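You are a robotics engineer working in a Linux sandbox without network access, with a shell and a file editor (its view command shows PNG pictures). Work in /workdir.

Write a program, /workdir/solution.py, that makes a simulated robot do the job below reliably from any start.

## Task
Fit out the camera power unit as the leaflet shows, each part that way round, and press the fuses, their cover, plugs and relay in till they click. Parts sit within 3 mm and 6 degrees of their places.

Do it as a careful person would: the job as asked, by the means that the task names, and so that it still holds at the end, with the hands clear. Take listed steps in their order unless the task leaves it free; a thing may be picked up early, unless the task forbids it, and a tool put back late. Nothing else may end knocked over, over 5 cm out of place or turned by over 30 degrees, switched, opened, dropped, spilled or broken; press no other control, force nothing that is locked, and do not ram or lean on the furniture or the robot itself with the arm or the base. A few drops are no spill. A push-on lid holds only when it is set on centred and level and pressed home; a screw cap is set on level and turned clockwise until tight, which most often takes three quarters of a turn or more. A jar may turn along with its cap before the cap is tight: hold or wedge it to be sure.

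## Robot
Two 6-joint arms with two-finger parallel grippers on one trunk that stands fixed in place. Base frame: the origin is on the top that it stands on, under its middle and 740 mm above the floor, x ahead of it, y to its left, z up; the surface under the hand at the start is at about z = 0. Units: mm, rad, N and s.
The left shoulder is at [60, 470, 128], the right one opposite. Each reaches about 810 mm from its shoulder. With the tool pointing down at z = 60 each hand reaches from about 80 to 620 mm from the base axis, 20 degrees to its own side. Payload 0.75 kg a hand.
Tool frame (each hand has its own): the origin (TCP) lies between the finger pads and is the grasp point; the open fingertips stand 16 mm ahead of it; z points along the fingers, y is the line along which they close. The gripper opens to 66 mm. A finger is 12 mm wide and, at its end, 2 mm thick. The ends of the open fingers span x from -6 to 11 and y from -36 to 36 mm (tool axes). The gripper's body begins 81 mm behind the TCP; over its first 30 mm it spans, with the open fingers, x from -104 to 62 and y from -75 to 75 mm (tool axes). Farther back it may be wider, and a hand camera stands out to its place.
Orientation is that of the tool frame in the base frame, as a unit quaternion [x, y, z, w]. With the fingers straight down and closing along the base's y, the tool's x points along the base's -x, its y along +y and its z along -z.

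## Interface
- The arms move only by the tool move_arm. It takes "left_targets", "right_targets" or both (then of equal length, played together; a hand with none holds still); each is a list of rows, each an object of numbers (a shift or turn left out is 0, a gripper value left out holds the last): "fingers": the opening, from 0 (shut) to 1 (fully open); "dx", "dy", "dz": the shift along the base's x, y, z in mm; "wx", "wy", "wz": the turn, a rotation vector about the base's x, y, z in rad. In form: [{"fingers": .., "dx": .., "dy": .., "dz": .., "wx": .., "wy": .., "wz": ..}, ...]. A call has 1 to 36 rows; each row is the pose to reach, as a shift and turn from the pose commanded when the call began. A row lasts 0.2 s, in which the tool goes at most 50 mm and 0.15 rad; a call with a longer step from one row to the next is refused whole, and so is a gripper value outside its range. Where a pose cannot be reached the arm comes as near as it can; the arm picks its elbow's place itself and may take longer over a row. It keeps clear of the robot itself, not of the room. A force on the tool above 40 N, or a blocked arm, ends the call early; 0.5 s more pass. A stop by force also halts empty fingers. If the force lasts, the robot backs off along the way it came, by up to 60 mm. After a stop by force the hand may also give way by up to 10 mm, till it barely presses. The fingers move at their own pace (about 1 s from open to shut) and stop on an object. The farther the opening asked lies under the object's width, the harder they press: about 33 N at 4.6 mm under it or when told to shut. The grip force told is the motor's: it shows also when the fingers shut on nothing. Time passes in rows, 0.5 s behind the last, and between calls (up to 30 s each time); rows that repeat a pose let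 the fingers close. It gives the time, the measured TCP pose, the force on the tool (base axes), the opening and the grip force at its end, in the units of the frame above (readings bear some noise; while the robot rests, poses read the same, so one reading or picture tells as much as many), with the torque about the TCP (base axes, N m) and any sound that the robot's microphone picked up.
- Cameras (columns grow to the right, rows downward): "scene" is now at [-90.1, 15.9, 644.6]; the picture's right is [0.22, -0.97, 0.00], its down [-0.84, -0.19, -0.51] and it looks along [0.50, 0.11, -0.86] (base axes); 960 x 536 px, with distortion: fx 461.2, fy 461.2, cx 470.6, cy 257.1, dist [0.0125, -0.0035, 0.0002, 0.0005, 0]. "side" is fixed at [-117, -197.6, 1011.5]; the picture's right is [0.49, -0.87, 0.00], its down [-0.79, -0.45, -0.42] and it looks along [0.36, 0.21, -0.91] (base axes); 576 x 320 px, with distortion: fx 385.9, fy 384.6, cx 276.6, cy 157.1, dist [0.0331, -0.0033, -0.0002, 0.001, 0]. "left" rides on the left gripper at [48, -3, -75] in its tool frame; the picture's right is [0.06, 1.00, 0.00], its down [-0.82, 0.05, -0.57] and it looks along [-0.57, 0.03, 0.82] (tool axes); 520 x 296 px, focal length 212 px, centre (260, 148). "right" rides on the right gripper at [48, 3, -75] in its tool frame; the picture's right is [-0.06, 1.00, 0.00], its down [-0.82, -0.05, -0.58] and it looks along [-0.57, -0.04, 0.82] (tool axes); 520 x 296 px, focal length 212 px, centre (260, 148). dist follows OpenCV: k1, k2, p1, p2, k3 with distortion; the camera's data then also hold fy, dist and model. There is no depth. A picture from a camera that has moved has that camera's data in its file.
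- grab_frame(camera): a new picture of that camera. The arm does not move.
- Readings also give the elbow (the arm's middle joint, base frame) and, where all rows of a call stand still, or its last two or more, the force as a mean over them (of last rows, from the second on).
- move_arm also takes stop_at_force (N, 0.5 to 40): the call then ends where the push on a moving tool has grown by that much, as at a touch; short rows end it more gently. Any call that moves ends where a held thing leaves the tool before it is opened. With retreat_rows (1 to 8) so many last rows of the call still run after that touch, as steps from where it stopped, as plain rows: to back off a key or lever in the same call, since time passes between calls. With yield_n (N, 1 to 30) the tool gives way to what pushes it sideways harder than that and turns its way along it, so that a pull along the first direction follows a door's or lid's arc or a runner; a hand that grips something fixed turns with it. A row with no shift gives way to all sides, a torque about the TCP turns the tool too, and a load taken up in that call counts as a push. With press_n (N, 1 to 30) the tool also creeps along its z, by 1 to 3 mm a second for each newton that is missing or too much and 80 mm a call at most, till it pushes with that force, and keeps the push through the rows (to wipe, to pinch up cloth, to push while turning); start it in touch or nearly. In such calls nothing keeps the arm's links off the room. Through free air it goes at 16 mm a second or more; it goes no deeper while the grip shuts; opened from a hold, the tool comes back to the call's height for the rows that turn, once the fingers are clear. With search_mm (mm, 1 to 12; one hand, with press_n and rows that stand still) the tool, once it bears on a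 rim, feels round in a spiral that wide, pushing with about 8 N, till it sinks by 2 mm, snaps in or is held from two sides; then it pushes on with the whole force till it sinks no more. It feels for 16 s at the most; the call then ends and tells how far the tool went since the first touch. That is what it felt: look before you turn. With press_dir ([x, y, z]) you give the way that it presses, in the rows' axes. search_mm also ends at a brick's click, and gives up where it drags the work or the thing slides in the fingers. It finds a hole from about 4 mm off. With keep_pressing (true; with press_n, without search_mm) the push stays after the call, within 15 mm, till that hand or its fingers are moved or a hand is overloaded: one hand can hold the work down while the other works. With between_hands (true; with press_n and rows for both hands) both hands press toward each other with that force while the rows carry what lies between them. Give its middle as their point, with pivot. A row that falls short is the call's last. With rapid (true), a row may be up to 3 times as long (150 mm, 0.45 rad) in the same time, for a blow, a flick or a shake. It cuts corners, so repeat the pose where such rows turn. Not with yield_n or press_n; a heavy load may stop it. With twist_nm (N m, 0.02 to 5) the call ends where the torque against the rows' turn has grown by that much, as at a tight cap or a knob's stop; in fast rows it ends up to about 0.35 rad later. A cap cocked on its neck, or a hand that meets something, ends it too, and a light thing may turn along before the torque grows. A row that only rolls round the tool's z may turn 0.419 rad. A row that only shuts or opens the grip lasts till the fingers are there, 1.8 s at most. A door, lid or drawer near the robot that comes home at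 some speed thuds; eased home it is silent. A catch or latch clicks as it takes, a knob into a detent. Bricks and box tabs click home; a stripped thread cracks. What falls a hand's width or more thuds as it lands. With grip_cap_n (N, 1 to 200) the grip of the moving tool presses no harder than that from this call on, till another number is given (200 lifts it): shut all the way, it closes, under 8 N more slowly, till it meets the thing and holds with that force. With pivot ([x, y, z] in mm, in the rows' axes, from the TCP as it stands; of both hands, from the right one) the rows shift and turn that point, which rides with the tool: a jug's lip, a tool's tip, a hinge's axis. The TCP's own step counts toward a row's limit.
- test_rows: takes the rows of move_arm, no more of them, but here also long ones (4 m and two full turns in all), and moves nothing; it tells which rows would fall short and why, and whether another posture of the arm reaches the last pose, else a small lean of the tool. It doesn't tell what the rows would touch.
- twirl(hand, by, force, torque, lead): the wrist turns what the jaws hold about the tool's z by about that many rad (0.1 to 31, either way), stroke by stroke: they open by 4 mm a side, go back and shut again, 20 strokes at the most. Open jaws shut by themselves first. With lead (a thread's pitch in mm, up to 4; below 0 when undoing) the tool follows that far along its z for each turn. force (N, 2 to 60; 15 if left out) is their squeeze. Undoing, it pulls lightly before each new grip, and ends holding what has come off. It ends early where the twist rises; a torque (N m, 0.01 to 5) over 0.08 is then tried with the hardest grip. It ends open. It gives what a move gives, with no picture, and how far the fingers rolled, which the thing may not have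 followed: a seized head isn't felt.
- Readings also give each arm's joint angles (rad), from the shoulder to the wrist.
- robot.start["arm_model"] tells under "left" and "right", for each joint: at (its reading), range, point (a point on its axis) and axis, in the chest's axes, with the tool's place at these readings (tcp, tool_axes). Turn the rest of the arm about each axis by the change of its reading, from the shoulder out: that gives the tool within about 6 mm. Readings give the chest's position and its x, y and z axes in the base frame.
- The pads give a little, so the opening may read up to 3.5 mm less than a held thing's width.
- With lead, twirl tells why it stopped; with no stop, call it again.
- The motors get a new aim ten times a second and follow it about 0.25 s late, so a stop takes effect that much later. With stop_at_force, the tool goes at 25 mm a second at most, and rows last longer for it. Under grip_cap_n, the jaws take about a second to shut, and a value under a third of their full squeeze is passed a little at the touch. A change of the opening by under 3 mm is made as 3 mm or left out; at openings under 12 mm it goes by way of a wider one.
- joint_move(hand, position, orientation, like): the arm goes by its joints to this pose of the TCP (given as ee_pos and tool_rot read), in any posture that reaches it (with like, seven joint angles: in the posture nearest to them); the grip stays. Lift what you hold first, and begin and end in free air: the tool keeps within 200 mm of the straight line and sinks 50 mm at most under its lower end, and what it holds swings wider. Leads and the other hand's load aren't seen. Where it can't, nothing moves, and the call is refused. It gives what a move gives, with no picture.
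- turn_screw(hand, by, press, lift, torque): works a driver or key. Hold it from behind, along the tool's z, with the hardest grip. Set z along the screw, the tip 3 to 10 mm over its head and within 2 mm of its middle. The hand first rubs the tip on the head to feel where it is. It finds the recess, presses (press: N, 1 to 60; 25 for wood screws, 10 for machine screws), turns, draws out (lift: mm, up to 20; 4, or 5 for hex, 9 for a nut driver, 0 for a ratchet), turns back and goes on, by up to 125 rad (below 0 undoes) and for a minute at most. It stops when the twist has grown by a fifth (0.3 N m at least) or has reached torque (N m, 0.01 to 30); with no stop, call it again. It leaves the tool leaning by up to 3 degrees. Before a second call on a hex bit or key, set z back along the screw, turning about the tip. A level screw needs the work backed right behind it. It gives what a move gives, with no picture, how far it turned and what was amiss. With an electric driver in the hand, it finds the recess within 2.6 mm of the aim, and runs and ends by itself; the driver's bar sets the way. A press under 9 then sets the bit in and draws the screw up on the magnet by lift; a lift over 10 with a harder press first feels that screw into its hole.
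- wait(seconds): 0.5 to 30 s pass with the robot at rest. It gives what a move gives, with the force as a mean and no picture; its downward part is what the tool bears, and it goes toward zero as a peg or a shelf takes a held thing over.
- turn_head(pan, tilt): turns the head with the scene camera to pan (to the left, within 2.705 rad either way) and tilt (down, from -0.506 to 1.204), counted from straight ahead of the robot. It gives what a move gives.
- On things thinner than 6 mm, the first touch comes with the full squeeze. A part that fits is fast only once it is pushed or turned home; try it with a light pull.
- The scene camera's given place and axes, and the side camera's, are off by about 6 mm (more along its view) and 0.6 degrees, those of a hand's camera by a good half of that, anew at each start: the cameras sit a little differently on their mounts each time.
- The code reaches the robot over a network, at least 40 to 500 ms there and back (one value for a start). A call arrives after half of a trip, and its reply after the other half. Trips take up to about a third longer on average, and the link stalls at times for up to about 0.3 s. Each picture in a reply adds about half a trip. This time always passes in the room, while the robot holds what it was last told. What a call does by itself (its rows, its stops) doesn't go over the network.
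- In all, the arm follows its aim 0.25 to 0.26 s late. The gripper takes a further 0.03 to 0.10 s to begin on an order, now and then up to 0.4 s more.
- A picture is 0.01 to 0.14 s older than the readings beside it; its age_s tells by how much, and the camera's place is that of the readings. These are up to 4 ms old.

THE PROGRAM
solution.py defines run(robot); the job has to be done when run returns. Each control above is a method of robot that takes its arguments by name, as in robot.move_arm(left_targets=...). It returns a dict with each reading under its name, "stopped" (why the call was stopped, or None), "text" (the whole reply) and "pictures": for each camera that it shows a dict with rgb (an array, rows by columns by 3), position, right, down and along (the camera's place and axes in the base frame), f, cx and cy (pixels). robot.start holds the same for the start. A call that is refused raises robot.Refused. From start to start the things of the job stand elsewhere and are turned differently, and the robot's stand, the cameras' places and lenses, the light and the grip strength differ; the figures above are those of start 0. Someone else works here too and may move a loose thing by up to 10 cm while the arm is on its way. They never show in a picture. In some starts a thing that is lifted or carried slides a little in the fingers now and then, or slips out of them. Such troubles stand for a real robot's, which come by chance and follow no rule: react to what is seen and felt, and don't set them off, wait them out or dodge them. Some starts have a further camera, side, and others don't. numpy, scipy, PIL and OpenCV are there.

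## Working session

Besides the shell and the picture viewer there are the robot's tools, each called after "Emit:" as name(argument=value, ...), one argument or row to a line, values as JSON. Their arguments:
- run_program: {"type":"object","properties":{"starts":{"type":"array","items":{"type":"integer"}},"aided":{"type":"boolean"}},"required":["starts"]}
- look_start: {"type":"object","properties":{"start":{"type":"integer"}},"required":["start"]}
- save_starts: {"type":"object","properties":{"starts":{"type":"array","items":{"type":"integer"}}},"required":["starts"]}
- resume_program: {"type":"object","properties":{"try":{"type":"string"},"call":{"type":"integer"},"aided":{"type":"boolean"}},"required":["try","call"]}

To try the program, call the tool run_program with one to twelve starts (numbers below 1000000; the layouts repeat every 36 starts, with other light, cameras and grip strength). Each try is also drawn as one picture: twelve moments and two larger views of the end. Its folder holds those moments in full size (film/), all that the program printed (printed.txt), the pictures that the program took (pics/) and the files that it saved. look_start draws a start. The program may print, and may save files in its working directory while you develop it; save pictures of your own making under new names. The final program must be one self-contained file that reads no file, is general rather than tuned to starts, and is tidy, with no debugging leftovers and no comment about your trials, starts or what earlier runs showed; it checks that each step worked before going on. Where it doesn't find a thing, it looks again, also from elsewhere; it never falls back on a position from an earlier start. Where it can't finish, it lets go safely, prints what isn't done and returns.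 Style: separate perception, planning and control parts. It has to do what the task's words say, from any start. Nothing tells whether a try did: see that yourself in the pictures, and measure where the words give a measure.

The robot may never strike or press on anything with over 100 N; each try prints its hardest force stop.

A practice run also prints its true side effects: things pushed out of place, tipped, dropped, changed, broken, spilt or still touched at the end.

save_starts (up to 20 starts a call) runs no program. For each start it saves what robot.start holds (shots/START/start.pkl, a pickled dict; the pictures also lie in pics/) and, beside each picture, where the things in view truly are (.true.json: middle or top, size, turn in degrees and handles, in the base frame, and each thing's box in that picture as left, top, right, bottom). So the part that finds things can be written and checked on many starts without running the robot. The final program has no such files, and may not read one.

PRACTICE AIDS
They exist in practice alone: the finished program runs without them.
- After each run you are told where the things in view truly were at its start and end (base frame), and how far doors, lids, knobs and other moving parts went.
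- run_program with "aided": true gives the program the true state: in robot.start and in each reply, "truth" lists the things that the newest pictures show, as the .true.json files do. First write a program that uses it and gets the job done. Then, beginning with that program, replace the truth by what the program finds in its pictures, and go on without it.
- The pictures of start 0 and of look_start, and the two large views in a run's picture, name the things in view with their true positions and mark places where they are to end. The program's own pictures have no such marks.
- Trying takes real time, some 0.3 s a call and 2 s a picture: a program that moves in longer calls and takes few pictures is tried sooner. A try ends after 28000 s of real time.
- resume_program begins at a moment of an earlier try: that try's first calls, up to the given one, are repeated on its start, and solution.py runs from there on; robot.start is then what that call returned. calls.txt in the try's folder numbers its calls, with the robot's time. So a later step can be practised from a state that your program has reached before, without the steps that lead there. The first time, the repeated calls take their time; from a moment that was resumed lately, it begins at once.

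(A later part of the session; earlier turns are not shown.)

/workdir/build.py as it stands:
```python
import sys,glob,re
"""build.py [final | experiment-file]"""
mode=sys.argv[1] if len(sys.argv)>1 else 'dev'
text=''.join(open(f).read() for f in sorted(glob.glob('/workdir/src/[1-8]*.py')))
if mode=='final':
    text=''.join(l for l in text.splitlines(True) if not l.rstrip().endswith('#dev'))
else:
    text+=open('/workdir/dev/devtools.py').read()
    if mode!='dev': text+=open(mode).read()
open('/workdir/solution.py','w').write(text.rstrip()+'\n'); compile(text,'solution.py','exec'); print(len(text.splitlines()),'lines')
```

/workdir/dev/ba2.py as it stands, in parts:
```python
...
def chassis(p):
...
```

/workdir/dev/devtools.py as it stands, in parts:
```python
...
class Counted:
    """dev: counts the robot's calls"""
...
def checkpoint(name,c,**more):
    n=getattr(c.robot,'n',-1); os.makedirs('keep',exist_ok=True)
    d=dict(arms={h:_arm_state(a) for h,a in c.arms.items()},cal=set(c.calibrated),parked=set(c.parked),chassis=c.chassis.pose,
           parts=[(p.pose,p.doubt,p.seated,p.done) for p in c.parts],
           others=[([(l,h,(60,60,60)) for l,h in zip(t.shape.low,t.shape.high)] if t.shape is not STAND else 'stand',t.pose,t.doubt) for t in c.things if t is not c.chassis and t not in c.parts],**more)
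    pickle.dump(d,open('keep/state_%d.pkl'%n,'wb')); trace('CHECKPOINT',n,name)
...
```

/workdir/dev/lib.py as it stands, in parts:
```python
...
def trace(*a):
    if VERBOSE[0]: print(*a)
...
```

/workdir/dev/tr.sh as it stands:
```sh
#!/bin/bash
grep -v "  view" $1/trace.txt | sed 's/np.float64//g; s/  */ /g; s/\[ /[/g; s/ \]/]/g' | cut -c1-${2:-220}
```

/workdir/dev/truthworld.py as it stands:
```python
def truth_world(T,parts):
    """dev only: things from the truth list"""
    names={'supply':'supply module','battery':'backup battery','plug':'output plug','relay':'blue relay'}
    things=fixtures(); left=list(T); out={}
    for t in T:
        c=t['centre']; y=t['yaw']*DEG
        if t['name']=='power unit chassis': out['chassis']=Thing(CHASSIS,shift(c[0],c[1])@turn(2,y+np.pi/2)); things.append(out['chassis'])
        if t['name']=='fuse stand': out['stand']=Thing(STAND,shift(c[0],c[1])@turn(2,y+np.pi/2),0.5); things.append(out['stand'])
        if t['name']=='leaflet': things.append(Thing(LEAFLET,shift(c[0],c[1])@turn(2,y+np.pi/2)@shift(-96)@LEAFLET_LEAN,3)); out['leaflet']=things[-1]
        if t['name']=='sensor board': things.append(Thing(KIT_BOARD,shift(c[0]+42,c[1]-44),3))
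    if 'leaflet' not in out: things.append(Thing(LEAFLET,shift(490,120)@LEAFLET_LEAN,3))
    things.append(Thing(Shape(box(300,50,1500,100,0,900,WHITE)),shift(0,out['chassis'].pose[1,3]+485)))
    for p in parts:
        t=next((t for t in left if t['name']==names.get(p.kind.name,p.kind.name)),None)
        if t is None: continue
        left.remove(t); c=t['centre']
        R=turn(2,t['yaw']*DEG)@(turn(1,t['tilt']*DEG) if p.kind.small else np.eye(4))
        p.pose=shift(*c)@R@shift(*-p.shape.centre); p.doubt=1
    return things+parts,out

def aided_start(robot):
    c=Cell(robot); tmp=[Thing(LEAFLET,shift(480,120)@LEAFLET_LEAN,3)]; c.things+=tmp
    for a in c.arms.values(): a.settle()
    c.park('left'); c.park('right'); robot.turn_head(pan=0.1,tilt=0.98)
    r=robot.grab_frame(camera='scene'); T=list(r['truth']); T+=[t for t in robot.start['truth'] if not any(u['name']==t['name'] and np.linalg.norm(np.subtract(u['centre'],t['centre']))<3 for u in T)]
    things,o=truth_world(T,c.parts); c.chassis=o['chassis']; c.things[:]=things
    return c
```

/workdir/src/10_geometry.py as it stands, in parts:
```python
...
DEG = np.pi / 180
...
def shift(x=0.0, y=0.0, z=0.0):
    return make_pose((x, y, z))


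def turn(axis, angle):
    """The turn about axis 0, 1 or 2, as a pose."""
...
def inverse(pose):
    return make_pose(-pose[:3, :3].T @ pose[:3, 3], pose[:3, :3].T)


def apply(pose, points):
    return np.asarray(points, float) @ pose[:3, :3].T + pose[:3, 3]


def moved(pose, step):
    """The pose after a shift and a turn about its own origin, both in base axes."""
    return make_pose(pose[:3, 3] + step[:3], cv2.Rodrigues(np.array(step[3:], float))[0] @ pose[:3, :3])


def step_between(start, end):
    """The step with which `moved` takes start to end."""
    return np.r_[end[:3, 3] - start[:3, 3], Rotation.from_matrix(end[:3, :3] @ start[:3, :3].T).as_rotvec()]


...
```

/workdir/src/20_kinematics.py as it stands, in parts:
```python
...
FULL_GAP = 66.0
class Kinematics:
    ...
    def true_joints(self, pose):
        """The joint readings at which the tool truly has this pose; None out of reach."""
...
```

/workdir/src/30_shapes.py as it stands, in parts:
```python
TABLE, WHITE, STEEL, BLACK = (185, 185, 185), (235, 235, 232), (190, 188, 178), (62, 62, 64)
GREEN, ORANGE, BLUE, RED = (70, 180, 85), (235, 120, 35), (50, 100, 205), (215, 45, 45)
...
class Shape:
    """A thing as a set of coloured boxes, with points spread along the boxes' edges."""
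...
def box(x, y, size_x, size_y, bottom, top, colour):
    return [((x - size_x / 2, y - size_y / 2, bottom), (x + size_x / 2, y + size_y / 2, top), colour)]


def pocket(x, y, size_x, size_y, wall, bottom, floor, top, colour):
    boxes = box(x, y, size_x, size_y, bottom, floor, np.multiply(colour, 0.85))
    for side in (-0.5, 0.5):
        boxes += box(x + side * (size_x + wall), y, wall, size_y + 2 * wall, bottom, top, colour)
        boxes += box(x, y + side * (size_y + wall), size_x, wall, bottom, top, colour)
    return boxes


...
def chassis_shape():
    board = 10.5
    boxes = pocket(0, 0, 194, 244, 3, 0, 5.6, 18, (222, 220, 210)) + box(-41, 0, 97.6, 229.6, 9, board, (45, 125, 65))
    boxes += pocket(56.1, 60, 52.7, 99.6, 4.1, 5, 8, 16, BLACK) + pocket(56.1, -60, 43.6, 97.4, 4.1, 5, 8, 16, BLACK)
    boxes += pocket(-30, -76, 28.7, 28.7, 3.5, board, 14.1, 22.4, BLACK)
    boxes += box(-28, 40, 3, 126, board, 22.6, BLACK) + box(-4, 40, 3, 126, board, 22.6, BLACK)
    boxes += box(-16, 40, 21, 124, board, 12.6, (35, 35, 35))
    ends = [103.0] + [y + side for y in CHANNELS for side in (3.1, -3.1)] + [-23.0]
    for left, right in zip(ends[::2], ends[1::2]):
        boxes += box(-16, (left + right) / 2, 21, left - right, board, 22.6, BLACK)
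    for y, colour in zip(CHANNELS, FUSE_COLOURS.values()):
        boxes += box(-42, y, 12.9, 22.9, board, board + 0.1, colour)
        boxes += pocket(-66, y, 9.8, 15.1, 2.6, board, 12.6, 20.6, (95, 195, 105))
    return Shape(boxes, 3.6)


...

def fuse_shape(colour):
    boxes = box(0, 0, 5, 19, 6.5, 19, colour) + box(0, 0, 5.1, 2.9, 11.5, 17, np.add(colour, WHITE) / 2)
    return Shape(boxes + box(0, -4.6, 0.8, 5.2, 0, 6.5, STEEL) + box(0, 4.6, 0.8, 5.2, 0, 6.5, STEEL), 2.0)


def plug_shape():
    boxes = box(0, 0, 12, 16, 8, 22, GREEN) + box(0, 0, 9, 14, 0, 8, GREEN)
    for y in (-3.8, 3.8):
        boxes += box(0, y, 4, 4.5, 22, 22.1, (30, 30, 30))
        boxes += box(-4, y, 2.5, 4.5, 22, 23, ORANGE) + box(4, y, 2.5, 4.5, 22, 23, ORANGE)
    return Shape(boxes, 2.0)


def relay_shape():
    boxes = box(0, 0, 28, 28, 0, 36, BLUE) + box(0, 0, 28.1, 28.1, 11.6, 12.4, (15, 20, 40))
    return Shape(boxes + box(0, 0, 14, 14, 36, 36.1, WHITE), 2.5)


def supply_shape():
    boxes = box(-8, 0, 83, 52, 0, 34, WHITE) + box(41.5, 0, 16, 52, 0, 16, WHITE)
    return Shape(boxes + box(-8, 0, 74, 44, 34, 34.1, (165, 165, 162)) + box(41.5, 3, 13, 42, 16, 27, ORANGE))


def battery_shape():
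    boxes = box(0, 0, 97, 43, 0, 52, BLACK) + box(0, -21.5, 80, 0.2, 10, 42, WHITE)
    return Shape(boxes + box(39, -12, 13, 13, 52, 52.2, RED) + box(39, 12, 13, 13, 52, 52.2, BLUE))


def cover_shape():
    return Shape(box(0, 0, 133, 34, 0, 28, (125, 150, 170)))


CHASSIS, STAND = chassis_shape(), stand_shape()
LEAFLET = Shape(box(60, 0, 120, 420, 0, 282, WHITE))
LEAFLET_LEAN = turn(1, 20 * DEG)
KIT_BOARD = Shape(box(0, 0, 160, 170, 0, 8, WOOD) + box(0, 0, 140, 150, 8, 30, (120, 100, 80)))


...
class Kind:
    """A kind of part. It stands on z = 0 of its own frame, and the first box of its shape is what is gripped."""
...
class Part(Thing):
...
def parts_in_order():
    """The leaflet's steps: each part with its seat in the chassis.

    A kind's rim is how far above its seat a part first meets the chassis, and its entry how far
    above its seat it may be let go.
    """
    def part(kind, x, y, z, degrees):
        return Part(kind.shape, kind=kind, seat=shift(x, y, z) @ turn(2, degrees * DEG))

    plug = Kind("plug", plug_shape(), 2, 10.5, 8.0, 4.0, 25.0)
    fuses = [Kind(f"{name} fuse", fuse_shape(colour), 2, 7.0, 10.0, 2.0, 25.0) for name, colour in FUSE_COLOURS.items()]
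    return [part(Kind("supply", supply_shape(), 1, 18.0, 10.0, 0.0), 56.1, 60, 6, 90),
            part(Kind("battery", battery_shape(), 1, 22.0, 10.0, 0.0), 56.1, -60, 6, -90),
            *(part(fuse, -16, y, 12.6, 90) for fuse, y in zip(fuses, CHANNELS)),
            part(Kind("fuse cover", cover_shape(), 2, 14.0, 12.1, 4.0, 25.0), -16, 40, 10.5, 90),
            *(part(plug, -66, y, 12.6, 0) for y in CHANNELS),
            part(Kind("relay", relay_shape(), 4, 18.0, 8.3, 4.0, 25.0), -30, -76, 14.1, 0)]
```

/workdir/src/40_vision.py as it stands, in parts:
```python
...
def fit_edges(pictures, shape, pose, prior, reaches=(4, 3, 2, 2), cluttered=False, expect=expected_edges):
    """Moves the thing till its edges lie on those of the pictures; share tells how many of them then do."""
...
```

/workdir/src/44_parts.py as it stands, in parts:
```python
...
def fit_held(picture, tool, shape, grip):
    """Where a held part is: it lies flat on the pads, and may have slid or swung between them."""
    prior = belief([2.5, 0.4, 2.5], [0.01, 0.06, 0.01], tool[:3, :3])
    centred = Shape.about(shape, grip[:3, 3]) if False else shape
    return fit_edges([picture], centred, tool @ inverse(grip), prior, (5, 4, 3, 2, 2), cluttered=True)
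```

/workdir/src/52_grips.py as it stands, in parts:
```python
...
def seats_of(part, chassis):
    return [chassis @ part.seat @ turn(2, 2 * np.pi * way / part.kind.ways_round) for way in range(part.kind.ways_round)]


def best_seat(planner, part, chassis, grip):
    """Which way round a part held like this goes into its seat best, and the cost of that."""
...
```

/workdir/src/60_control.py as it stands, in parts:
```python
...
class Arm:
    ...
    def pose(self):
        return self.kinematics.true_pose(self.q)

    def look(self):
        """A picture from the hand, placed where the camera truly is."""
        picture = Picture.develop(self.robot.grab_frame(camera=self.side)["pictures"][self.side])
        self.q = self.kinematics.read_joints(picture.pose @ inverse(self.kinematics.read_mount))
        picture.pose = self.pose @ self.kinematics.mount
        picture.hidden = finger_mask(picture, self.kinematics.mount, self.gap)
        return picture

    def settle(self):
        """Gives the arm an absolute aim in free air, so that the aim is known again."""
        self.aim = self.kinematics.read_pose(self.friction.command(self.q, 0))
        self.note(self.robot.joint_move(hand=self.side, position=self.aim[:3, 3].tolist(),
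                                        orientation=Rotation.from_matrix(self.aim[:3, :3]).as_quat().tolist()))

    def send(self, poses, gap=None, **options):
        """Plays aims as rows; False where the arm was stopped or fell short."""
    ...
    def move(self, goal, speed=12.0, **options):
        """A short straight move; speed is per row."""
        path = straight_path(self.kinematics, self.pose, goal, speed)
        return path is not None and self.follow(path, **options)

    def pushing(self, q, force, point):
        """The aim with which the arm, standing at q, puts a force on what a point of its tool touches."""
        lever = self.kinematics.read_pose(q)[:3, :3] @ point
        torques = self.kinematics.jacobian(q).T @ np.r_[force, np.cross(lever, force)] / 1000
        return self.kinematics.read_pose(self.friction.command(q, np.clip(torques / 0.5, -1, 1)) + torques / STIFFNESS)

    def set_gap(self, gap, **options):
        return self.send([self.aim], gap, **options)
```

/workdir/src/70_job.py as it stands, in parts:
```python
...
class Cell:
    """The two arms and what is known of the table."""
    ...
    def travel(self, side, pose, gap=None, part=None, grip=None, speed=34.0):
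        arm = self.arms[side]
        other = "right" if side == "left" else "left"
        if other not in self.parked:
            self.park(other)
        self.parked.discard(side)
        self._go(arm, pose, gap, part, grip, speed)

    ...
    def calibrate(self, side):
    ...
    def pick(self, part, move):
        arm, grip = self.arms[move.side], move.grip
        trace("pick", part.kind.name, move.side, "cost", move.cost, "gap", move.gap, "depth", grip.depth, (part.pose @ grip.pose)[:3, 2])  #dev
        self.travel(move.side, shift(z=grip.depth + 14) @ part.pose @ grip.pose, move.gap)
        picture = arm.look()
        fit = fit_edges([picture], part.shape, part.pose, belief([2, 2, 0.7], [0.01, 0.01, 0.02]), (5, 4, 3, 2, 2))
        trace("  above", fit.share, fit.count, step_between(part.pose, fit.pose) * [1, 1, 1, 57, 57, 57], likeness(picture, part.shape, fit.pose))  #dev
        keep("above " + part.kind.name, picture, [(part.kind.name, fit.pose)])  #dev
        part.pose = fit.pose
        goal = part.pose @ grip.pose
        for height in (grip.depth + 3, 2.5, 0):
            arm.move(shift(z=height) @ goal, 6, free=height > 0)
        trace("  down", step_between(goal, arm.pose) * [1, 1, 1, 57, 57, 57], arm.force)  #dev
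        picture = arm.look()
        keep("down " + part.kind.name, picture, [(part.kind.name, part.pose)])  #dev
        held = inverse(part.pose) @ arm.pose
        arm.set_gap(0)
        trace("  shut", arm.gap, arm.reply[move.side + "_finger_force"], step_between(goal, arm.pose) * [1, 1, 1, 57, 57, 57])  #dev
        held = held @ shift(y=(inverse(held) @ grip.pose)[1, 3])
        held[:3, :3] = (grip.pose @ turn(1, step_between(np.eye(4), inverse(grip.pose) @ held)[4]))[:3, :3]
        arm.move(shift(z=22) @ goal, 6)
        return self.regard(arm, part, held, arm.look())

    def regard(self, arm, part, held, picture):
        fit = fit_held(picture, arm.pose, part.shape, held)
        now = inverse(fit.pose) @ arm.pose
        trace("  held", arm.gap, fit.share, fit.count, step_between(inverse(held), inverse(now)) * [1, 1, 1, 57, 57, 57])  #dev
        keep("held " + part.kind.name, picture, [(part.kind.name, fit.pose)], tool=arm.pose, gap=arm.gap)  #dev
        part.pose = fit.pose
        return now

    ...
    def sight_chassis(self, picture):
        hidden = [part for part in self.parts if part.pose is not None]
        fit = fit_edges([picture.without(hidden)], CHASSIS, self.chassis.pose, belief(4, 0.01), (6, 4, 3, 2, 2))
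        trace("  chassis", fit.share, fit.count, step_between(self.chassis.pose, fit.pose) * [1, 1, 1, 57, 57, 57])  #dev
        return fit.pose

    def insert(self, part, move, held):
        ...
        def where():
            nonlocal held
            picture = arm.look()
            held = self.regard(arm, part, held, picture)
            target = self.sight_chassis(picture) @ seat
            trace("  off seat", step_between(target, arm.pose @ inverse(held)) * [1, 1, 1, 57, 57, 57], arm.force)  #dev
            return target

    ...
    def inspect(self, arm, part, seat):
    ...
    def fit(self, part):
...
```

View /workdir/start0/pics/000_scene.png

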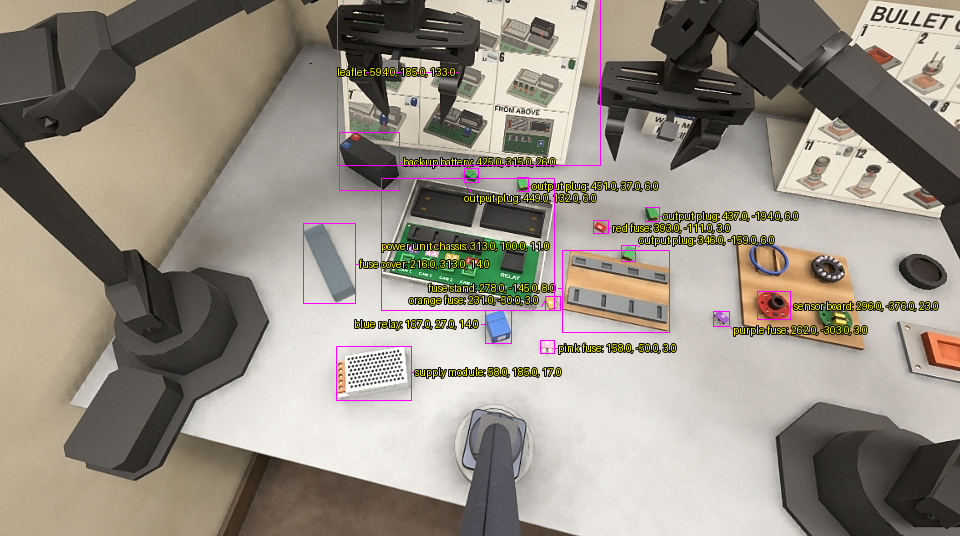

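```bash
cd /workdir && python3 - <<'E'
import re
p='src/30_shapes.py'; s=open(p).read()
a=s.index('def fuse_shape'); b=s.index('def cover_shape')
s=s[:a]+'''def fuse_shape(colour):
    boxes = box(0, 0, 5, 19, 6.5, 19, colour) + box(0, 0, 5.1, 3.4, 11.9, 17.5, np.add(colour, WHITE) / 2)
    for side in (-1, 1):
        boxes += box(0, 4.6 * side, 0.8, 5, 0, 6.5, STEEL) + box(0, 7.1 * side, 1.8, 2.3, 19, 19.1, STEEL)
    return Shape(boxes, 2.0)


def plug_shape():
    boxes = box(0, 0, 12, 15.5, 8.3, 22.2, GREEN) + box(0, 0, 9, 13.7, 0, 8.3, GREEN)
    for y in (-3.9, 3.9):
        boxes += box(0, y, 4.6, 5, 22.2, 22.3, (30, 30, 30))
        boxes += box(-4, y, 2.5, 4.6, 22.2, 23, ORANGE) + box(4, y, 2.5, 4.6, 22.2, 23, ORANGE)
    return Shape(boxes, 2.0)


def relay_shape():
    boxes = box(0, 0, 28, 28, 0, 36, BLUE) + box(0, 0, 28.1, 28.1, 12.3, 13.1, (15, 20, 40))
    return Shape(boxes + box(0, 0, 12.6, 12.6, 36, 36.1, WHITE), 2.5)


def supply_shape(fine):
    boxes = box(-7.3, 0, 84, 51.4, 0, 33.4, WHITE) + box(42, 0, 15, 51.4, 0, 15, WHITE) + box(42.5, 0, 12, 42, 15, 25.5, ORANGE)
    if not fine:
        return Shape(boxes + box(-7.3, 0, 75, 43, 33.4, 33.5, (175, 175, 172)))
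    for row, column in np.ndindex(8, 14):
        boxes += box(-43.3 + 5.32 * column + 2.7 * (row % 2), 19.9 - 5.68 * row, 3.1, 3.1, 33.4, 33.5, (50, 50, 50))
    return Shape(boxes)


def battery_shape():
    boxes = box(0, 0, 97, 43, 0, 52, BLACK) + box(0, -21.5, 80, 0.2, 10, 42, WHITE)
    for y, colour in ((-12, RED), (12, BLUE)):
        boxes += box(39.5, y, 12.5, 14, 52, 52.2, colour)
    return Shape(boxes)


'''+s[b:]
s=s.replace('Kind("supply", supply_shape(),','Kind("supply", supply_shape(False),')
s=s.replace("pocket(56.1, 60, 52.7, 99.6, 4.1, 5, 8, 16, BLACK) + pocket(56.1, -60, 43.6, 97.4, 4.1, 5, 8, 16, BLACK)","pocket(56.1, 60, 52.7, 99.6, 4.1, 5, 6.3, 16, BLACK) + pocket(56.1, -60, 43.6, 97.4, 4.1, 5, 6.3, 16, BLACK)")
open(p,'w').write(s)
p='src/44_parts.py'; s=open(p).read()
s=s.replace('''    centred = Shape.about(shape, grip[:3, 3]) if False else shape
    return fit_edges([picture], centred,''','''    return fit_edges([picture], shape,''')
open(p,'w').write(s)
E
cat dev/truthworld.py > dev/e11.py; cat >> dev/e11.py <<'E'

NAMES={'supply':'supply module','battery':'backup battery','plug':'output plug','relay':'blue relay'}
def truth_of(c,part):
    T=c.robot.grab_frame(camera='left')['truth']; ch=[t for t in T if t['name']=='power unit chassis']
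    ts=[t for t in T if t['name']==NAMES.get(part.kind.name,part.kind.name)]
    if not ts or not ch: return None
    C=shift(*ch[0]['centre'][:2])@turn(2,ch[0]['yaw']*DEG+np.pi/2); want=apply(C@part.seat,part.shape.centre)
    t=min(ts,key=lambda t:np.linalg.norm(np.array(t['centre'])-want)); return (np.array(t['centre'])-want).round(1),t['yaw'],t['tilt']
D=np.array([1,1,1,57,57,57])
def insert2(c,part,move,held):
    arm,kind=c.arms['left'],part.kind; grasp=held
    way,_=best_seat(c.planners['left'],part,c.chassis.pose,move.grip); seat=seats_of(part,np.eye(4))[way]
    c.travel('left',shift(z=kind.rim+8)@c.chassis.pose@seat@held,None,part,held,24)
    checkpoint('hover '+kind.name,c,held=held,seat=seat,grip=move.grip.pose,index=c.parts.index(part))
    def where():
        nonlocal held
        picture=arm.look(); held=c.regard(arm,part,grasp,picture); target=c.sight_chassis(picture)@seat
        trace('  off seat',step_between(target,arm.pose@inverse(held))*D,truth_of(c,part)); return target
    target=where()
    for h in (kind.rim+4,kind.rim+1.5): arm.move(shift(z=h)@target@held,4)
    target=where()
    for h in np.arange(kind.rim-2,-0.1,-2.5):
        arm.move(shift(z=h)@target@held,3,free=False)
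    trace('  step',h,step_between(target,arm.pose@inverse(held))*D,arm.force,truth_of(c,part))
    q=arm.kinematics.true_joints(target@held); point=inverse(held)[:3,3]; snapped=False
    for F in (3,7,11,15,19,23):
        aim=arm.pushing(q,np.array([0,0,-F],float),point); ok=arm.send([moved(arm.aim,step_between(arm.aim,aim)*s) for s in (.5,1,1,1)])
        snapped='snap' in arm.heard
        trace('  push',F,step_between(target,arm.pose@inverse(held))*D,arm.force,truth_of(c,part))
        if snapped or not ok: break
    where()
    arm.move(arm.pose,3,free=False); arm.set_gap(min(FULL_GAP,move.grip.width+9))
    arm.move(shift(z=move.grip.depth+18)@arm.pose,6,free=False); arm.settle(); c.inspect(arm,part,seat); trace('  RESULT',kind.name,snapped,truth_of(c,part))
    checkpoint('released '+kind.name,c,seat=seat,index=c.parts.index(part))
    part.seated=True
Cell.insert=insert2
def pick_anchor(self,arm,part,held,picture,_old=Cell.regard): return _old(self,arm,part,held,picture)
def run(robot):
    c=aided_start(Counted(robot)); c.calibrate('left')
    for i in (2,3,6,7,8,11):
        try: c.fit(c.parts[i])
        except Trouble as e: trace('TROUBLE',e)
E
python3 - <<'E'
p='/workdir/src/70_job.py'; s=open(p).read()
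s=s.replace("        return self.regard(arm, part, held, arm.look())\n","        self.regard(arm, part, held, arm.look())\n        return held\n")
open(p,'w').write(s)
E
python3 build.py dev/e11.py
```

```text
1512 lines
```

Emit:
run_program(
  starts=[0,3,4],
  aided=true,
)

```text
start 0: the program ran to its end; ended at 726 s after 393 calls; force stops 1, the hardest at 42 N; side effects: none; picture: runs/015_start0/film.png
truly, at the start (base frame, mm): supply module middle [58.0, 185.0, 17.0], turned -68.0 degrees; backup battery middle [425.0, 315.0, 26.0], turned 66.0 degrees; purple fuse middle [262.0, -303.0, 3.0], turned 141.0 degrees; pink fuse middle [158.0, -50.0, 3.0], turned -170.0 degrees; orange fuse middle [231.0, -50.0, 3.0], turned -62.0 degrees; red fuse middle [393.0, -111.0, 3.0], turned -25.0 degrees; output plug middle [449.0, 132.0, 6.0], turned 156.0 degrees; output plug middle [346.0, -159.0, 6.0], turned -103.0 degrees; output plug middle [451.0, 37.0, 6.0], turned -66.0 degrees; output plug middle [437.0, -194.0, 6.0], turned -71.0 degrees; blue relay middle [167.0, 27.0, 14.0], turned 30.0 degrees; fuse cover middle [216.0, 313.0, 14.0], turned -138.0 degrees; fuse stand middle [278.0, -145.0, 8.0], turned -90.0 degrees; power unit chassis middle [313.0, 100.0, 11.0], turned -90.0 degrees; leaflet middle [594.0, 185.0, 133.0], turned -85.0 degrees; sensor board middle [296.0, -376.0, 23.0], turned -90.0 degrees
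truly, at the end (base frame, mm): supply module middle [58.0, 185.0, 17.0], turned -68.0 degrees; backup battery middle [425.0, 315.0, 26.0], turned 66.0 degrees; purple fuse middle [297.0, 191.0, 25.0], turned -90.0 degrees; pink fuse middle [298.0, 156.0, 25.0], turned 90.0 degrees; orange fuse middle [231.0, -50.0, 3.0], turned -62.0 degrees; red fuse middle [393.0, -111.0, 3.0], turned -25.0 degrees; output plug middle [247.0, 190.0, 25.0], turned -91.0 degrees; output plug middle [247.0, 157.0, 25.0], turned -89.0 degrees; output plug middle [451.0, 37.0, 6.0], turned -66.0 degrees; output plug middle [437.0, -194.0, 6.0], turned -71.0 degrees; blue relay middle [283.0, 24.0, 31.0], turned 179.0 degrees; fuse cover middle [297.0, 140.0, 24.0], turned 90.0 degrees; power unit chassis middle [313.0, 100.0, 11.0], turned -90.0 degrees; fuse stand middle [277.0, -145.0, 8.0], turned -90.0 degrees; power board middle [296.0, -464.0, 21.0], turned -90.0 degrees; diode ring middle [380.0, -464.0, 19.0], turned -90.0 degrees

start 3: the program crashed; ended at 774 s after 377 calls; force stops 4, the hardest at 51 N; side effects: none; picture: runs/015_start3/film.png
truly, at the start (base frame, mm): supply module middle [82.0, 257.0, 17.0], turned 82.0 degrees; backup battery middle [358.0, 322.0, 26.0], turned -169.0 degrees; purple fuse middle [172.0, -57.0, 3.0], turned 153.0 degrees; pink fuse middle [455.0, -65.0, 3.0], turned 19.0 degrees; orange fuse middle [381.0, -78.0, 3.0], turned 49.0 degrees; red fuse middle [183.0, -131.0, 3.0], turned 74.0 degrees; output plug middle [146.0, -182.0, 6.0], turned 43.0 degrees; output plug middle [473.0, -109.0, 6.0], turned -3.0 degrees; output plug middle [524.0, -217.0, 6.0], turned -114.0 degrees; output plug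 middle [485.0, 172.0, 6.0], turned 3.0 degrees; blue relay middle [382.0, -135.0, 14.0], turned 104.0 degrees; fuse cover middle [335.0, 417.0, 14.0], turned -11.0 degrees; fuse stand middle [278.0, -145.0, 8.0], turned -90.0 degrees; leaflet middle [617.0, 177.0, 133.0], turned -91.0 degrees; power unit chassis middle [313.0, 100.0, 11.0], turned -90.0 degrees; sealing ring middle [380.0, -376.0, 18.0], turned -90.0 degrees
truly, at the end (base frame, mm): supply module middle [82.0, 257.0, 17.0], turned 82.0 degrees; backup battery middle [358.0, 322.0, 26.0], turned -169.0 degrees; purple fuse middle [297.0, 191.0, 27.0], turned -89.0 degrees; pink fuse middle [297.0, 157.0, 24.0], turned -91.0 degrees; orange fuse middle [381.0, -78.0, 3.0], turned 49.0 degrees; red fuse middle [183.0, -131.0, 3.0], turned 74.0 degrees; output plug middle [150.0, -175.0, 6.0], turned 44.0 degrees; output plug middle [247.0, 160.0, 27.0], turned 90.0 degrees; output plug middle [524.0, -217.0, 6.0], turned -114.0 degrees; output plug middle [485.0, 172.0, 6.0], turned 3.0 degrees; blue relay middle [382.0, -135.0, 14.0], turned 104.0 degrees; fuse cover middle [329.0, 490.0, 14.0], turned -15.0 degrees; power unit chassis middle [313.0, 100.0, 11.0], turned -90.0 degrees; power board middle [296.0, -464.0, 21.0], turned -90.0 degrees; diode ring middle [380.0, -464.0, 19.0], turned -90.0 degrees; sensor board middle [296.0, -376.0, 23.0], turned -90.0 degrees
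Traceback (most recent call last):
  File "solution.py", line 1511, in run
    try: c.fit(c.parts[i])
         ~~~~~^^^^^^^^^^^^
  File "solution.py", line 1400, in fit
    self.locate(self.plan(part).side, part)
    ~~~~~~~~~~~^^^^^^^^^^^^^^^^^^^^^^^^^^^^
  File "solution.py", line 1263, in locate
    self.travel(side, view.pose, FULL_GAP)
                      ^^^^^^^^^
AttributeError: 'NoneType' object has no attribute 'pose'

start 4: the program crashed; ended at 418 s after 222 calls; force stops 0; side effects: psu out0 is still touched; picture: runs/015_start4/film.png
truly, at the start (base frame, mm): supply module middle [267.0, 350.0, 17.0], turned 27.0 degrees; backup battery middle [55.0, 124.0, 26.0], turned 117.0 degrees; purple fuse middle [339.0, -102.0, 3.0], turned -79.0 degrees; pink fuse middle [427.0, 155.0, 3.0], turned -83.0 degrees; orange fuse middle [397.0, 76.0, 3.0], turned 127.0 degrees; red fuse middle [134.0, -180.0, 3.0], turned 135.0 degrees; output plug middle [443.0, 36.0, 6.0], turned -140.0 degrees; output plug middle [352.0, -204.0, 6.0], turned 83.0 degrees; output plug middle [88.0, 34.0, 6.0], turned -93.0 degrees; output plug middle [143.0, -244.0, 6.0], turned 93.0 degrees; blue relay middle [459.0, -114.0, 14.0], turned -27.0 degrees; fuse cover middle [408.0, 355.0, 14.0], turned -133.0 degrees; fuse stand middle [228.0, -95.0, 8.0], turned -90.0 degrees; power unit chassis middle [263.0, 150.0, 11.0], turned -90.0 degrees; leaflet middle [577.0, 146.0, 133.0], turned -90.0 degrees; sealing ring middle [330.0, -326.0, 18.0], turned -90.0 degrees
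truly, at the end (base frame, mm): supply module middle [267.0, 350.0, 17.0], turned 27.0 degrees; backup battery middle [55.0, 124.0, 26.0], turned 117.0 degrees; purple fuse middle [247.0, 240.0, 27.0], turned 90.0 degrees; pink fuse middle [247.0, 207.0, 26.0], turned -90.0 degrees; orange fuse middle [397.0, 76.0, 3.0], turned 127.0 degrees; red fuse middle [134.0, -180.0, 3.0], turned 135.0 degrees; output plug middle [123.0, -20.0, 30.0], turned 90.0 degrees; output plug middle [352.0, -204.0, 6.0], turned 83.0 degrees; output plug middle [88.0, 34.0, 6.0], turned -93.0 degrees; output plug middle [143.0, -244.0, 6.0], turned 93.0 degrees; blue relay middle [459.0, -114.0, 14.0], turned -27.0 degrees; fuse cover middle [248.0, 186.0, 30.0], turned -90.0 degrees; fuse stand middle [228.0, -95.0, 8.0], turned -90.0 degrees; power unit chassis middle [263.0, 150.0, 11.0], turned -90.0 degrees; diode ring middle [330.0, -414.0, 19.0], turned -90.0 degrees; power board middle [246.0, -414.0, 21.0], turned -90.0 degrees
Traceback (most recent call last):
  File "solution.py", line 1511, in run
    try: c.fit(c.parts[i])
         ~~~~~^^^^^^^^^^^^
  File "solution.py", line 1400, in fit
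    self.locate(self.plan(part).side, part)
    ~~~~~~~~~~~^^^^^^^^^^^^^^^^^^^^^^^^^^^^
  File "solution.py", line 1263, in locate
    self.travel(side, view.pose, FULL_GAP)
                      ^^^^^^^^^
AttributeError: 'NoneType' object has no attribute 'pose'
```

```bash
cd /workdir && dev/tr.sh runs/015_start0 170 | grep -E "CHECK|off seat|step|push|RESULT|TEXT|STOP|TROUBLE" | cut -d' ' -f4- | sed 's/array//g' | head -90
```

```text
CHECKPOINT 86 hover purple fuse
off seat [0.61 -2.56 21.02 -1.3 -0.02 -0.05] (([1. , -1. , 18.8]), -90.0, 4)
off seat [1.55 -0.37 10.4 -0.47 0.09 -0.37] (([2. , 1. , 8.9]), -90.0, 5)
step 0.5 [-0.52 -1.05 4.56 -0.13 0.04 -0.1] [-4. -3.1 11.] (([0. , 0. , 2.9]), -90.0, 1)
push 3 [-0.47 -1.07 4.53 -0.21 0.02 -0.28] [-4.5 6.4 13.8] (([0. , 0. , 2.9]), -90.0, 1)
push 7 [-0.47 -1.07 4.53 -0.21 0.02 -0.28] [-2.9 1.8 19.4] (([0. , 0. , 2.9]), -90.0, 1)
push 11 [-0.47 -1.07 4.53 -0.21 0.02 -0.28] [-2.8 2.9 24.1] (([0. , 0. , 2.9]), -90.0, 1)
push 15 [-0.49 -0.97 4.54 -0.2 -0.04 -0.13] [-0.2 -1.7 26.6] (([0. , 0. , 2.9]), -90.0, 1)
push 19 [-0.47 -0.97 4.43 -0.21 0.01 -0.28] [-3.3 2. 31.7] (([0. , 0. , 2.9]), -90.0, 1)
TEXT stopped in row 4 (left hand): the force on the tool passed its limit at 42 N (the readings are from after the stop); the commanded pose is now the measured o
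STOP left stopped in row 4 (left hand): the force on the tool passed its limit at 42 N (the readings are from after the stop); the commanded pose is now the measu
push 23 [-0.4 -1.04 4.46 -0.13 0.09 -0.25] [1.5 -2.2 0.8] (([0. , 0. , 2.9]), -90.0, 1)
off seat [-0. 0.09 3.8 0.31 0.06 -0.46] (([0. , 0. , 2.9]), -90.0, 1)
RESULT purple fuse False (([0. , 0. , 2.9]), -90.0, 1)
CHECKPOINT 117 released purple fuse
CHECKPOINT 133 hover pink fuse
off seat [1.03 2.21 16.44 -1.67 0.36 0.57] (([1. , 1. , 10.9]), 90.0, 1)
off seat [1.29 -3.21 14.58 -0.46 -0.58 0.02] (([1. , -5. , 9.9]), 90.0, 1)
step 0.5 [1.78 -5.02 14.39 -1.84 -0.72 0.31] [-2.6 2.7 22.5] (([2. , -7. , 9.9]), 90.0, 1)
push 3 [1.94 -5.09 14.28 -1.83 -0.87 0.37] [-3.8 6. 27.] (([2. , -7. , 9.9]), 90.0, 1)
push 7 [1.86 -4.67 13.63 -1.69 -0.39 0.69] [-6. 6. 27.8] (([2. , -6. , 9.9]), 90.0, 2)
push 11 [2.02 -4.92 13.39 -1.6 -1.01 0.25] [0.4 3.9 33.5] (([2. , -7. , 9.9]), 90.0, 1)
push 15 [1.9 -4.35 12.33 -1.51 -1.29 0.2] [-1.2 1.5 35.2] (([2. , -6. , 9.9]), 90.0, 3)
push 19 [1.58 1.29 4.59 -0.2 -0.68 0.83] [-0.7 6. 32.6] (([2. , -2. , 8.9]), 90.0, 33)
push 23 [1.55 1.29 4.59 -0.16 -0.58 0.87] [-2.3 4.3 35.5] (([2. , -2. , 8.9]), 90.0, 33)
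off seat [2.27 1.5 1.08 0.6 -0.51 0.91] (([2. , -2. , 8.9]), 90.0, 33)
RESULT pink fuse False (([1. , 0. , 2.9]), 90.0, 84)
CHECKPOINT 164 released pink fuse
TEXT the left upper arm leant on something, up to 28 N
TEXT the left upper arm leant on something, up to 35 N
TEXT the left upper arm leant on something, up to 37 N
CHECKPOINT 181 hover fuse cover
off seat [-0.39 1.64 20.75 0.13 -0.31 -0.01] (([0. , 1. , 21.5]), 90.0, 1)
off seat [0.43 -1.14 12.25 0.62 -0.09 0.02] (([1. , -2. , 13.5]), 90.0, 0)
step 0.1 [-0.62 0.69 0.96 0.13 0.04 -0.24] [1.3 -0.7 6.2] (([0. , 0. , 1.5]), 90.0, 1)
push 3 [-0.88 1.16 -0.66 0.21 -0.05 -0.23] [5.3 -5.9 9.1] (([0. , 0. , 0.5]), 90.0, 0)
push 7 [-1.09 1.29 -0.73 0.13 0.19 -0.23] [3.4 -4.6 12.2] (([0. , 0. , 0.5]), 90.0, 0)
push 11 [-1.05 1.35 -0.95 0.21 0.11 -0.15] [3. -4.6 17.8] (([0. , 0. , -0.5]), 90.0, 0)
TEXT heard: snap
push 15 [-0.72 1.06 -1.73 0.05 0.11 -0.14] [4.8 -6.2 21.6] (([0. , 0. , -0.5]), 90.0, 0)
off seat [-0.21 1.03 -1.68 -0.15 0.56 0.05] (([0. , 0. , -0.5]), 90.0, 0)
RESULT fuse cover True (([0. , 0. , -0.5]), 90.0, 0)
CHECKPOINT 209 released fuse cover
CHECKPOINT 242 hover plug
off seat [1.48 -0.28 16.68 0.17 -2.19 0.04] (([1. , 0. , 15.9]), -89.0, 4)
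off seat [0.44 -0.31 9.75 -0.05 -0.81 0.03] (([1. , 0. , 9.9]), -90.0, 2)
step 1.0 [0.09 -0.54 6.17 -0.56 0.31 -0.22] [5.9 -2.1 12.7] (([1. , -1. , 5.9]), -90.0, 1)
push 3 [0.06 -0.44 6.09 -0.56 0.41 -0.22] [-2.2 5. 18.3] (([0. , 0. , 5.9]), -90.0, 1)
push 7 [-0.24 -0.05 5.79 -0.51 0.41 -0.11] [3.7 -4.7 8.6] (([0. , 0. , 3.9]), -90.0, 1)
push 11 [-0.28 0.1 3.5 -0.5 0.15 -0.35] [5.4 -1.4 24.7] (([0. , 0. , 3.9]), -90.0, 1)
push 15 [-0.25 0. 3.41 -0.7 0.14 -0.26] [6.1 -3.3 28.1] (([0. , 0. , 2.9]), -90.0, 1)
push 19 [-0.35 0. 3.41 -0.7 0.14 -0.25] [-2.8 5.1 29.1] (([0. , 0. , 2.9]), -90.0, 1)
push 23 [-0.31 -0.1 3.29 -0.65 0.04 -0.15] [6.7 -1.3 37.3] (([0. , 0. , 2.9]), -90.0, 1)
off seat [-0.61 -0.11 4.39 -0.61 1.71 -0.19] (([0. , 0. , 2.9]), -90.0, 1)
RESULT plug False (([0. , 0. , 0.9]), -91.0, 0)
CHECKPOINT 272 released plug
CHECKPOINT 309 hover plug
off seat [1.53 -0.23 15.65 0.18 0.13 -0.08] (([2. , 0. , 14.9]), -89.0, 1)
off seat [-0.23 0.04 9.22 0.12 -0.41 0.02] (([0. , 0. , 7.9]), -89.0, 1)
step 1.0 [0.02 -0.16 2.83 0.09 -0.16 0.13] [-10.3 10.1 6.7] (([0. , 0. , 0.9]), -89.0, 1)
push 3 [0.09 -0.2 2.76 -0.11 -0.06 -0.03] [-3.8 4.4 13.2] (([0. , 0. , 0.9]), -89.0, 1)
push 7 [0.05 -0.16 2.6 -0.21 0.09 0.01] [0.9 0.1 16.9] (([0. , 0. , 0.9]), -89.0, 1)
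TEXT heard: snap
push 11 [-0.06 0.09 1.88 -0.1 0.09 -0.03] [-5.1 5.7 21.2] (([0. , 0. , -0.1]), -89.0, 1)
off seat [-0.6 -0.05 0.67 -0.03 0.98 -0.08] (([0. , 0. , -0.1]), -89.0, 1)
TEXT heard: pop
RESULT plug True (([0. , 0. , 0.9]), -89.0, 0)
CHECKPOINT 333 released plug
CHECKPOINT 367 hover relay
off seat [0.64 -1.05 17.08 -0.02 -0.17 0.42] (([0. , -1. , 17.8]), -180.0, 1)
off seat [0.04 -0.34 10.57 -0.05 -0.28 -0.21] (([0. , -1. , 10.9]), 180.0, 1)
step 1.3 [-0.29 -0.32 4.77 -0.15 0.16 0.12] [-9.1 25.6 7.3] (([0. , -1. , 5.9]), -180.0, 0)
push 3 [-0.09 0.29 2.93 0.08 -0.1 -0.39] [-3.9 -2.7 12.6] (([0. , 0. , 3.9]), 180.0, 1)
push 7 [-0.17 0.29 2.16 -0.17 -0.26 -0.36] [-3.9 -1. 15.6] (([0. , 0. , 2.9]), 180.0, 1)
push 11 [0.03 0.38 1.36 -0.02 -0.26 -0.42] [-1.2 3.8 17.9] (([0. , 0. , 1.9]), 180.0, 1)
TEXT heard: snap
push 15 [-0.24 0.42 -2.35 0.02 -0.11 -0.51] [-1. 1.3 18.7] (([0. , 0. , -1.1]), 179.0, 0)
off seat [0.21 -0.11 -1.3 -0.32 -0.4 -0.45] (([0. , 0. , -1.1]), 179.0, 0)
RESULT relay True (([0. , 0. , -1.1]), 179.0, 0)
CHECKPOINT 393 released relay
```

```bash
cd /workdir && for s in 3 4; do dev/tr.sh runs/015_start$s 150 | grep -E "CHECK.*hover|off seat|step|push (3|11|15|23)|RESULT|TEXT|TROUBLE" | cut -d' ' -f4- | sed 's/array//g; s/stopped in row.*limit at/stop/' | cut -c1-110; done; dev/tr.sh runs/015_start0 170 | grep -B6 -A3 "leant" | cut -c1-150
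```

```text
CHECKPOINT 63 hover purple fuse
off seat [-0.65 -0.84 18.13 2.91 -0.02 0.32] (([-1. , -2. , 19.8]), -89.0, 3)
off seat [-1.01 -0.8 11.56 -2.36 0.07 0.04] (([-1. , 0. , 13.8]), -89.0, 0)
step 0.5 [0.15 -0.15 3.8 0.06 -0.17 0.21] [0.4 -2.3 11.1] (([0. , 0. , 6.9]), -89.0, 2)
push 3 [0.24 -0.18 3.62 0.06 -0.32 0.15] [2.8 -6.2 12.5] (([0. , 0. , 5.9]), -89.0, 2)
push 11 [0.3 -0.11 1.17 -0.09 -0.19 -0.18] [5.7 -11.5 20.1] (([0. , 0. , 3.9]), -89.0, 2)
push 15 [0.31 -0.12 1.17 -0.11 -0.16 -0.26] [5.7 -11. 24.7] (([0. , 0. , 3.9]), -89.0, 2)
push 23 [0.23 -0.13 1.06 -0.14 -0.13 -0.34] [-1.5 1.3 28.5] (([0. , 0. , 3.9]), -89.0, 2)
off seat [0.01 -0.58 2.61 -0.7 -0.18 -0.01] (([0. , 0. , 3.9]), -89.0, 2)
RESULT purple fuse False (([0. , 0. , 3.9]), -89.0, 1)
CHECKPOINT 151 hover pink fuse
off seat [-2. 2.45 19.67 1.27 0.31 0.25] (([-2. , 3. , 17.8]), -90.0, 1)
off seat [0.15 -2.3 12.06 -3.65 -0.13 0.1] (([0. , 0. , 8.9]), -90.0, 1)
step 0.5 [0.21 -1.39 7.88 -0.4 -0.82 -0.17] [0.2 -2.4 12.5] (([0. , 0. , 4.9]), -90.0, 1)
push 3 [0.24 -1.52 6.82 -0.57 -0.78 -0.26] [1.7 -7.6 16.1] (([0. , 0. , 3.9]), -90.0, 1)
push 11 [0.13 -1.46 4.67 -0.41 -0.5 -0.51] [-0.5 -1.7 23.] (([0. , 0. , 1.9]), -90.0, 1)
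push 15 [0.14 -1.46 4.57 -0.41 -0.5 -0.51] [1.7 -5.7 26.7] (([0. , 0. , 1.9]), -90.0, 1)
TEXT stop 40 N (the readings are from after the stop); the commanded pose i
push 23 [0.26 -1.37 4.99 -0.38 -0.4 -0.72] [-4.5 8.7 -0.5] (([0. , 0. , 1.9]), -91.0, 1)
off seat [-0.01 -0. 3.47 1.77 -0.37 -0.87] (([0. , 0. , 1.9]), -91.0, 1)
RESULT pink fuse False (([0. , 0. , 1.9]), -91.0, 1)
CHECKPOINT 198 hover fuse cover
off seat [1.11 -1.68 21.59 -1.58 -0.41 0.05] (([32. , 350. , -10.5]), -15.0, 0)
off seat [-1.18 0.36 13.51 0.53 0.14 0.1] (([32. , 350. , -10.5]), -15.0, 0)
step 0.1 [-0.74 0.98 -0.63 0.33 0.11 -0.09] [-6.2 9.2 2.8] (([32. , 350. , -10.5]), -15.0, 0)
push 3 [-0.22 0.09 -0.86 0. -0.05 -0.11] [8.6 -11.6 11.7] (([32. , 350. , -10.5]), -15.0, 0)
push 11 [-0.37 0. -0.98 -0.16 -0.04 -0.12] [4.9 -8.4 15.3] (([32. , 350. , -10.5]), -15.0, 0)
push 15 [-0.33 -0.06 -1.08 -0.24 -0.13 0.04] [8.8 -12.1 21.5] (([32. , 350. , -10.5]), -15.0, 0)
push 23 [-0.29 -0.01 -1.13 -0.08 -0.3 0.04] [4.4 -9.6 24.8] (([32. , 350. , -10.5]), -15.0, 0)
off seat [-0.39 -0.19 -2.33 1.8 -0.27 0.05] (([32. , 350. , -10.5]), -15.0, 0)
RESULT fuse cover False (([32. , 350. , -10.5]), -15.0, 0)
TEXT stop 51 N (the readings are from after the stop); the commanded pose 
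TEXT stop 43 N (the readings are from after the stop); the commanded pose 
TEXT stop 40 N (the readings are from after the stop); the commanded pose 
CHECKPOINT 347 hover plug
off seat [0.83 0.45 14.83 0.02 0.41 0.1] (([1. , 0. , 13.9]), 90.0, 1)
off seat [1.91 -0.24 9.6 -0.05 -2.23 0.27] (([1. , -1. , 8.9]), 90.0, 1)
step 1.0 [1.16 -3.14 8.62 -0.96 -0.69 -0.19] [-3.5 6.6 14.] (([1. , -4. , 7.9]), 90.0, 2)
push 3 [1.28 -3.25 8.46 -1.12 -0.83 -0.13] [-4.2 -3.4 22.2] (([1. , -4. , 7.9]), 90.0, 2)
push 11 [1.49 -3.21 8.19 -1. -0.93 -0.46] [-1.5 -0.4 25.2] (([2. , -4. , 7.9]), 89.0, 3)
push 15 [1.38 -3.11 7.85 -0.93 -0.82 -0.31] [-4.2 0.6 29.5] (([1. , -3. , 7.9]), 89.0, 3)
push 23 [1.08 -2.74 7.14 -0.88 -0.56 -0.42] [-2. 1.8 33.2] (([1. , -2. , 7.9]), 89.0, 4)
off seat [2.94 -2.72 6.97 -0.79 -4.24 -0.33] (([1. , -2. , 7.9]), 89.0, 4)
RESULT plug False (([0. , 3. , 2.9]), 90.0, 33)
CHECKPOINT 65 hover purple fuse
off seat [-1.17 -0.59 14.24 0.1 1.12 0.17] (([-2. , 0. , 14.8]), 91.0, 2)
off seat [-0.23 1.19 12.08 3.34 -0.11 -0.2] (([-1. , 0. , 11.9]), 91.0, 1)
step 0.5 [0.63 -0.82 4.23 -0.45 -0.5 -0.19] [-10.4 10.4 15.5] (([0. , -1. , 4.9]), 90.0, 5)
push 3 [0.75 -1.03 4.05 -0.49 -0.47 -0.11] [-2.5 6. 19.] (([0. , -1. , 4.9]), 90.0, 5)
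push 11 [0.76 -1.12 3.93 -0.45 -0.44 -0.04] [-2. 6.1 25.3] (([0. , -1. , 4.9]), 90.0, 5)
push 15 [0.82 -1.17 3.88 -0.57 -0.48 0.07] [1.8 4.9 26.7] (([0. , -1. , 4.9]), 90.0, 5)
push 23 [0.75 -0.96 3.75 -0.49 -0.56 0.1] [-5. 2.4 33.9] (([0. , -1. , 4.9]), 90.0, 5)
off seat [0.3 -1.23 3.08 3.85 -0.46 -0.21] (([0. , -1. , 4.9]), 90.0, 5)
RESULT purple fuse False (([0. , -1. , 4.9]), 90.0, 5)
CHECKPOINT 111 hover pink fuse
off seat [0.21 0.1 18.61 -0.57 0.07 -0.1] (([0. , 0. , 18.8]), -90.0, 1)
off seat [-0.75 0.3 11.36 0.05 0.28 -0.09] (([-1. , 0. , 11.9]), -90.0, 0)
step 0.5 [0.57 -0. 5.67 0.16 -0.31 0.12] [-0.5 -2.3 13.3] (([0. , 0. , 5.9]), -90.0, 1)
push 3 [0.63 0.24 4.31 0.27 -0.35 0.01] [-2.3 2.8 14.9] (([0. , 0. , 4.9]), -90.0, 1)
push 11 [0.47 0.15 3. 0.24 -0.27 -0.21] [1.6 -6.3 22.3] (([0. , 0. , 3.9]), -90.0, 0)
push 15 [0.38 0.06 2.91 0.27 -0.24 -0.29] [2.1 -7.3 28.4] (([0. , 0. , 3.9]), -90.0, 0)
push 23 [0.4 0.06 2.81 0.27 -0.18 -0.44] [1.8 -4.4 36.6] (([0. , 0. , 3.9]), -90.0, 0)
off seat [0.03 0.26 2.98 0.54 -0.15 -0.57] (([0. , 0. , 3.9]), -90.0, 0)
RESULT pink fuse False (([0. , 0. , 3.9]), -90.0, 0)
CHECKPOINT 156 hover fuse cover
off seat [-1.91 1.07 17.63 0.01 0.49 -0.01] (([-2. , 0. , 18.5]), -90.0, 1)
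off seat [-0.07 0.1 14.85 -0.37 -0.17 -0.22] (([0. , -2. , 15.5]), -90.0, 1)
step 0.1 [0.6 -1.34 4.54 -0.47 -0.31 0.07] [0.4 -0.1 18.4] (([1. , -4. , 5.5]), -90.0, 6)
push 3 [0.59 -1.34 4.44 -0.47 -0.31 -0.09] [-2.3 3.2 17.7] (([1. , -4. , 5.5]), -90.0, 6)
push 11 [0.47 -1.54 4.34 -0.63 -0.14 -0.09] [0.4 -1.4 24.2] (([1. , -4. , 5.5]), -90.0, 6)
push 15 [0.48 -1.53 4.33 -0.63 -0.31 -0.09] [2.6 -2.5 32.5] (([1. , -4. , 5.5]), -90.0, 6)
push 23 [0.38 -1.33 4.03 -0.63 -0.3 -0.09] [1. -4.2 34.4] (([1. , -3. , 5.5]), -90.0, 6)
off seat [0.38 -2.29 4.49 5.28 -0.23 -0.25] (([1. , -3. , 5.5]), -90.0, 6)
RESULT fuse cover False (([1. , -4. , 5.5]), -90.0, 6)
TROUBLE no free way for the arm
 218 18 chassis 0.84 168 [0.02 0.44 -0.02 0.1 0.14 -0.03]
 219 18 off seat [2.27 1.5 1.08 0.6 -0.51 0.91] (array([2. , -2. , 8.9]), 90.0, 33)
 222 18 chassis 0.85 210 [0.09 0.33 -0.36 0.09 0.13 -0.05]
 222 18 inspect 0.23 5 [1.39 1.37 0.96 0.81 -1.25 1.01]
 223 18 RESULT pink fuse False (array([1. , 0. , 2.9]), 90.0, 84)
 223 18 CHECKPOINT 164 released pink fuse
 228 18 TEXT the left upper arm leant on something, up to 28 N
 229 18 TEXT the left upper arm leant on something, up to 35 N
 230 19 located fuse cover left [(0.69), (0.69), (0.02), (0.01), (0.0)] 0.88 63 [217.66 310.51 14.28] [-0.01 0. 1.] was [216. 313. 14.]
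 230 19 pick fuse cover left cost 0.0 gap 48.0 depth 14.0 [0.01 0. -1.]
 232 19 TEXT the left upper arm leant on something, up to 37 N
 232 19 above 0.96 22 [-0.26 0.21 0.15 0.1 -0.08 -0.12] 0.64
 235 19 down [0.5 -0.55 0.77 -0.24 0.05 0.11] [1.1 -1.2 8.9]
 236 19 shut 33.1 33.0 [0.3 -0.34 0.47 -0.23 0.05 0.11]
```

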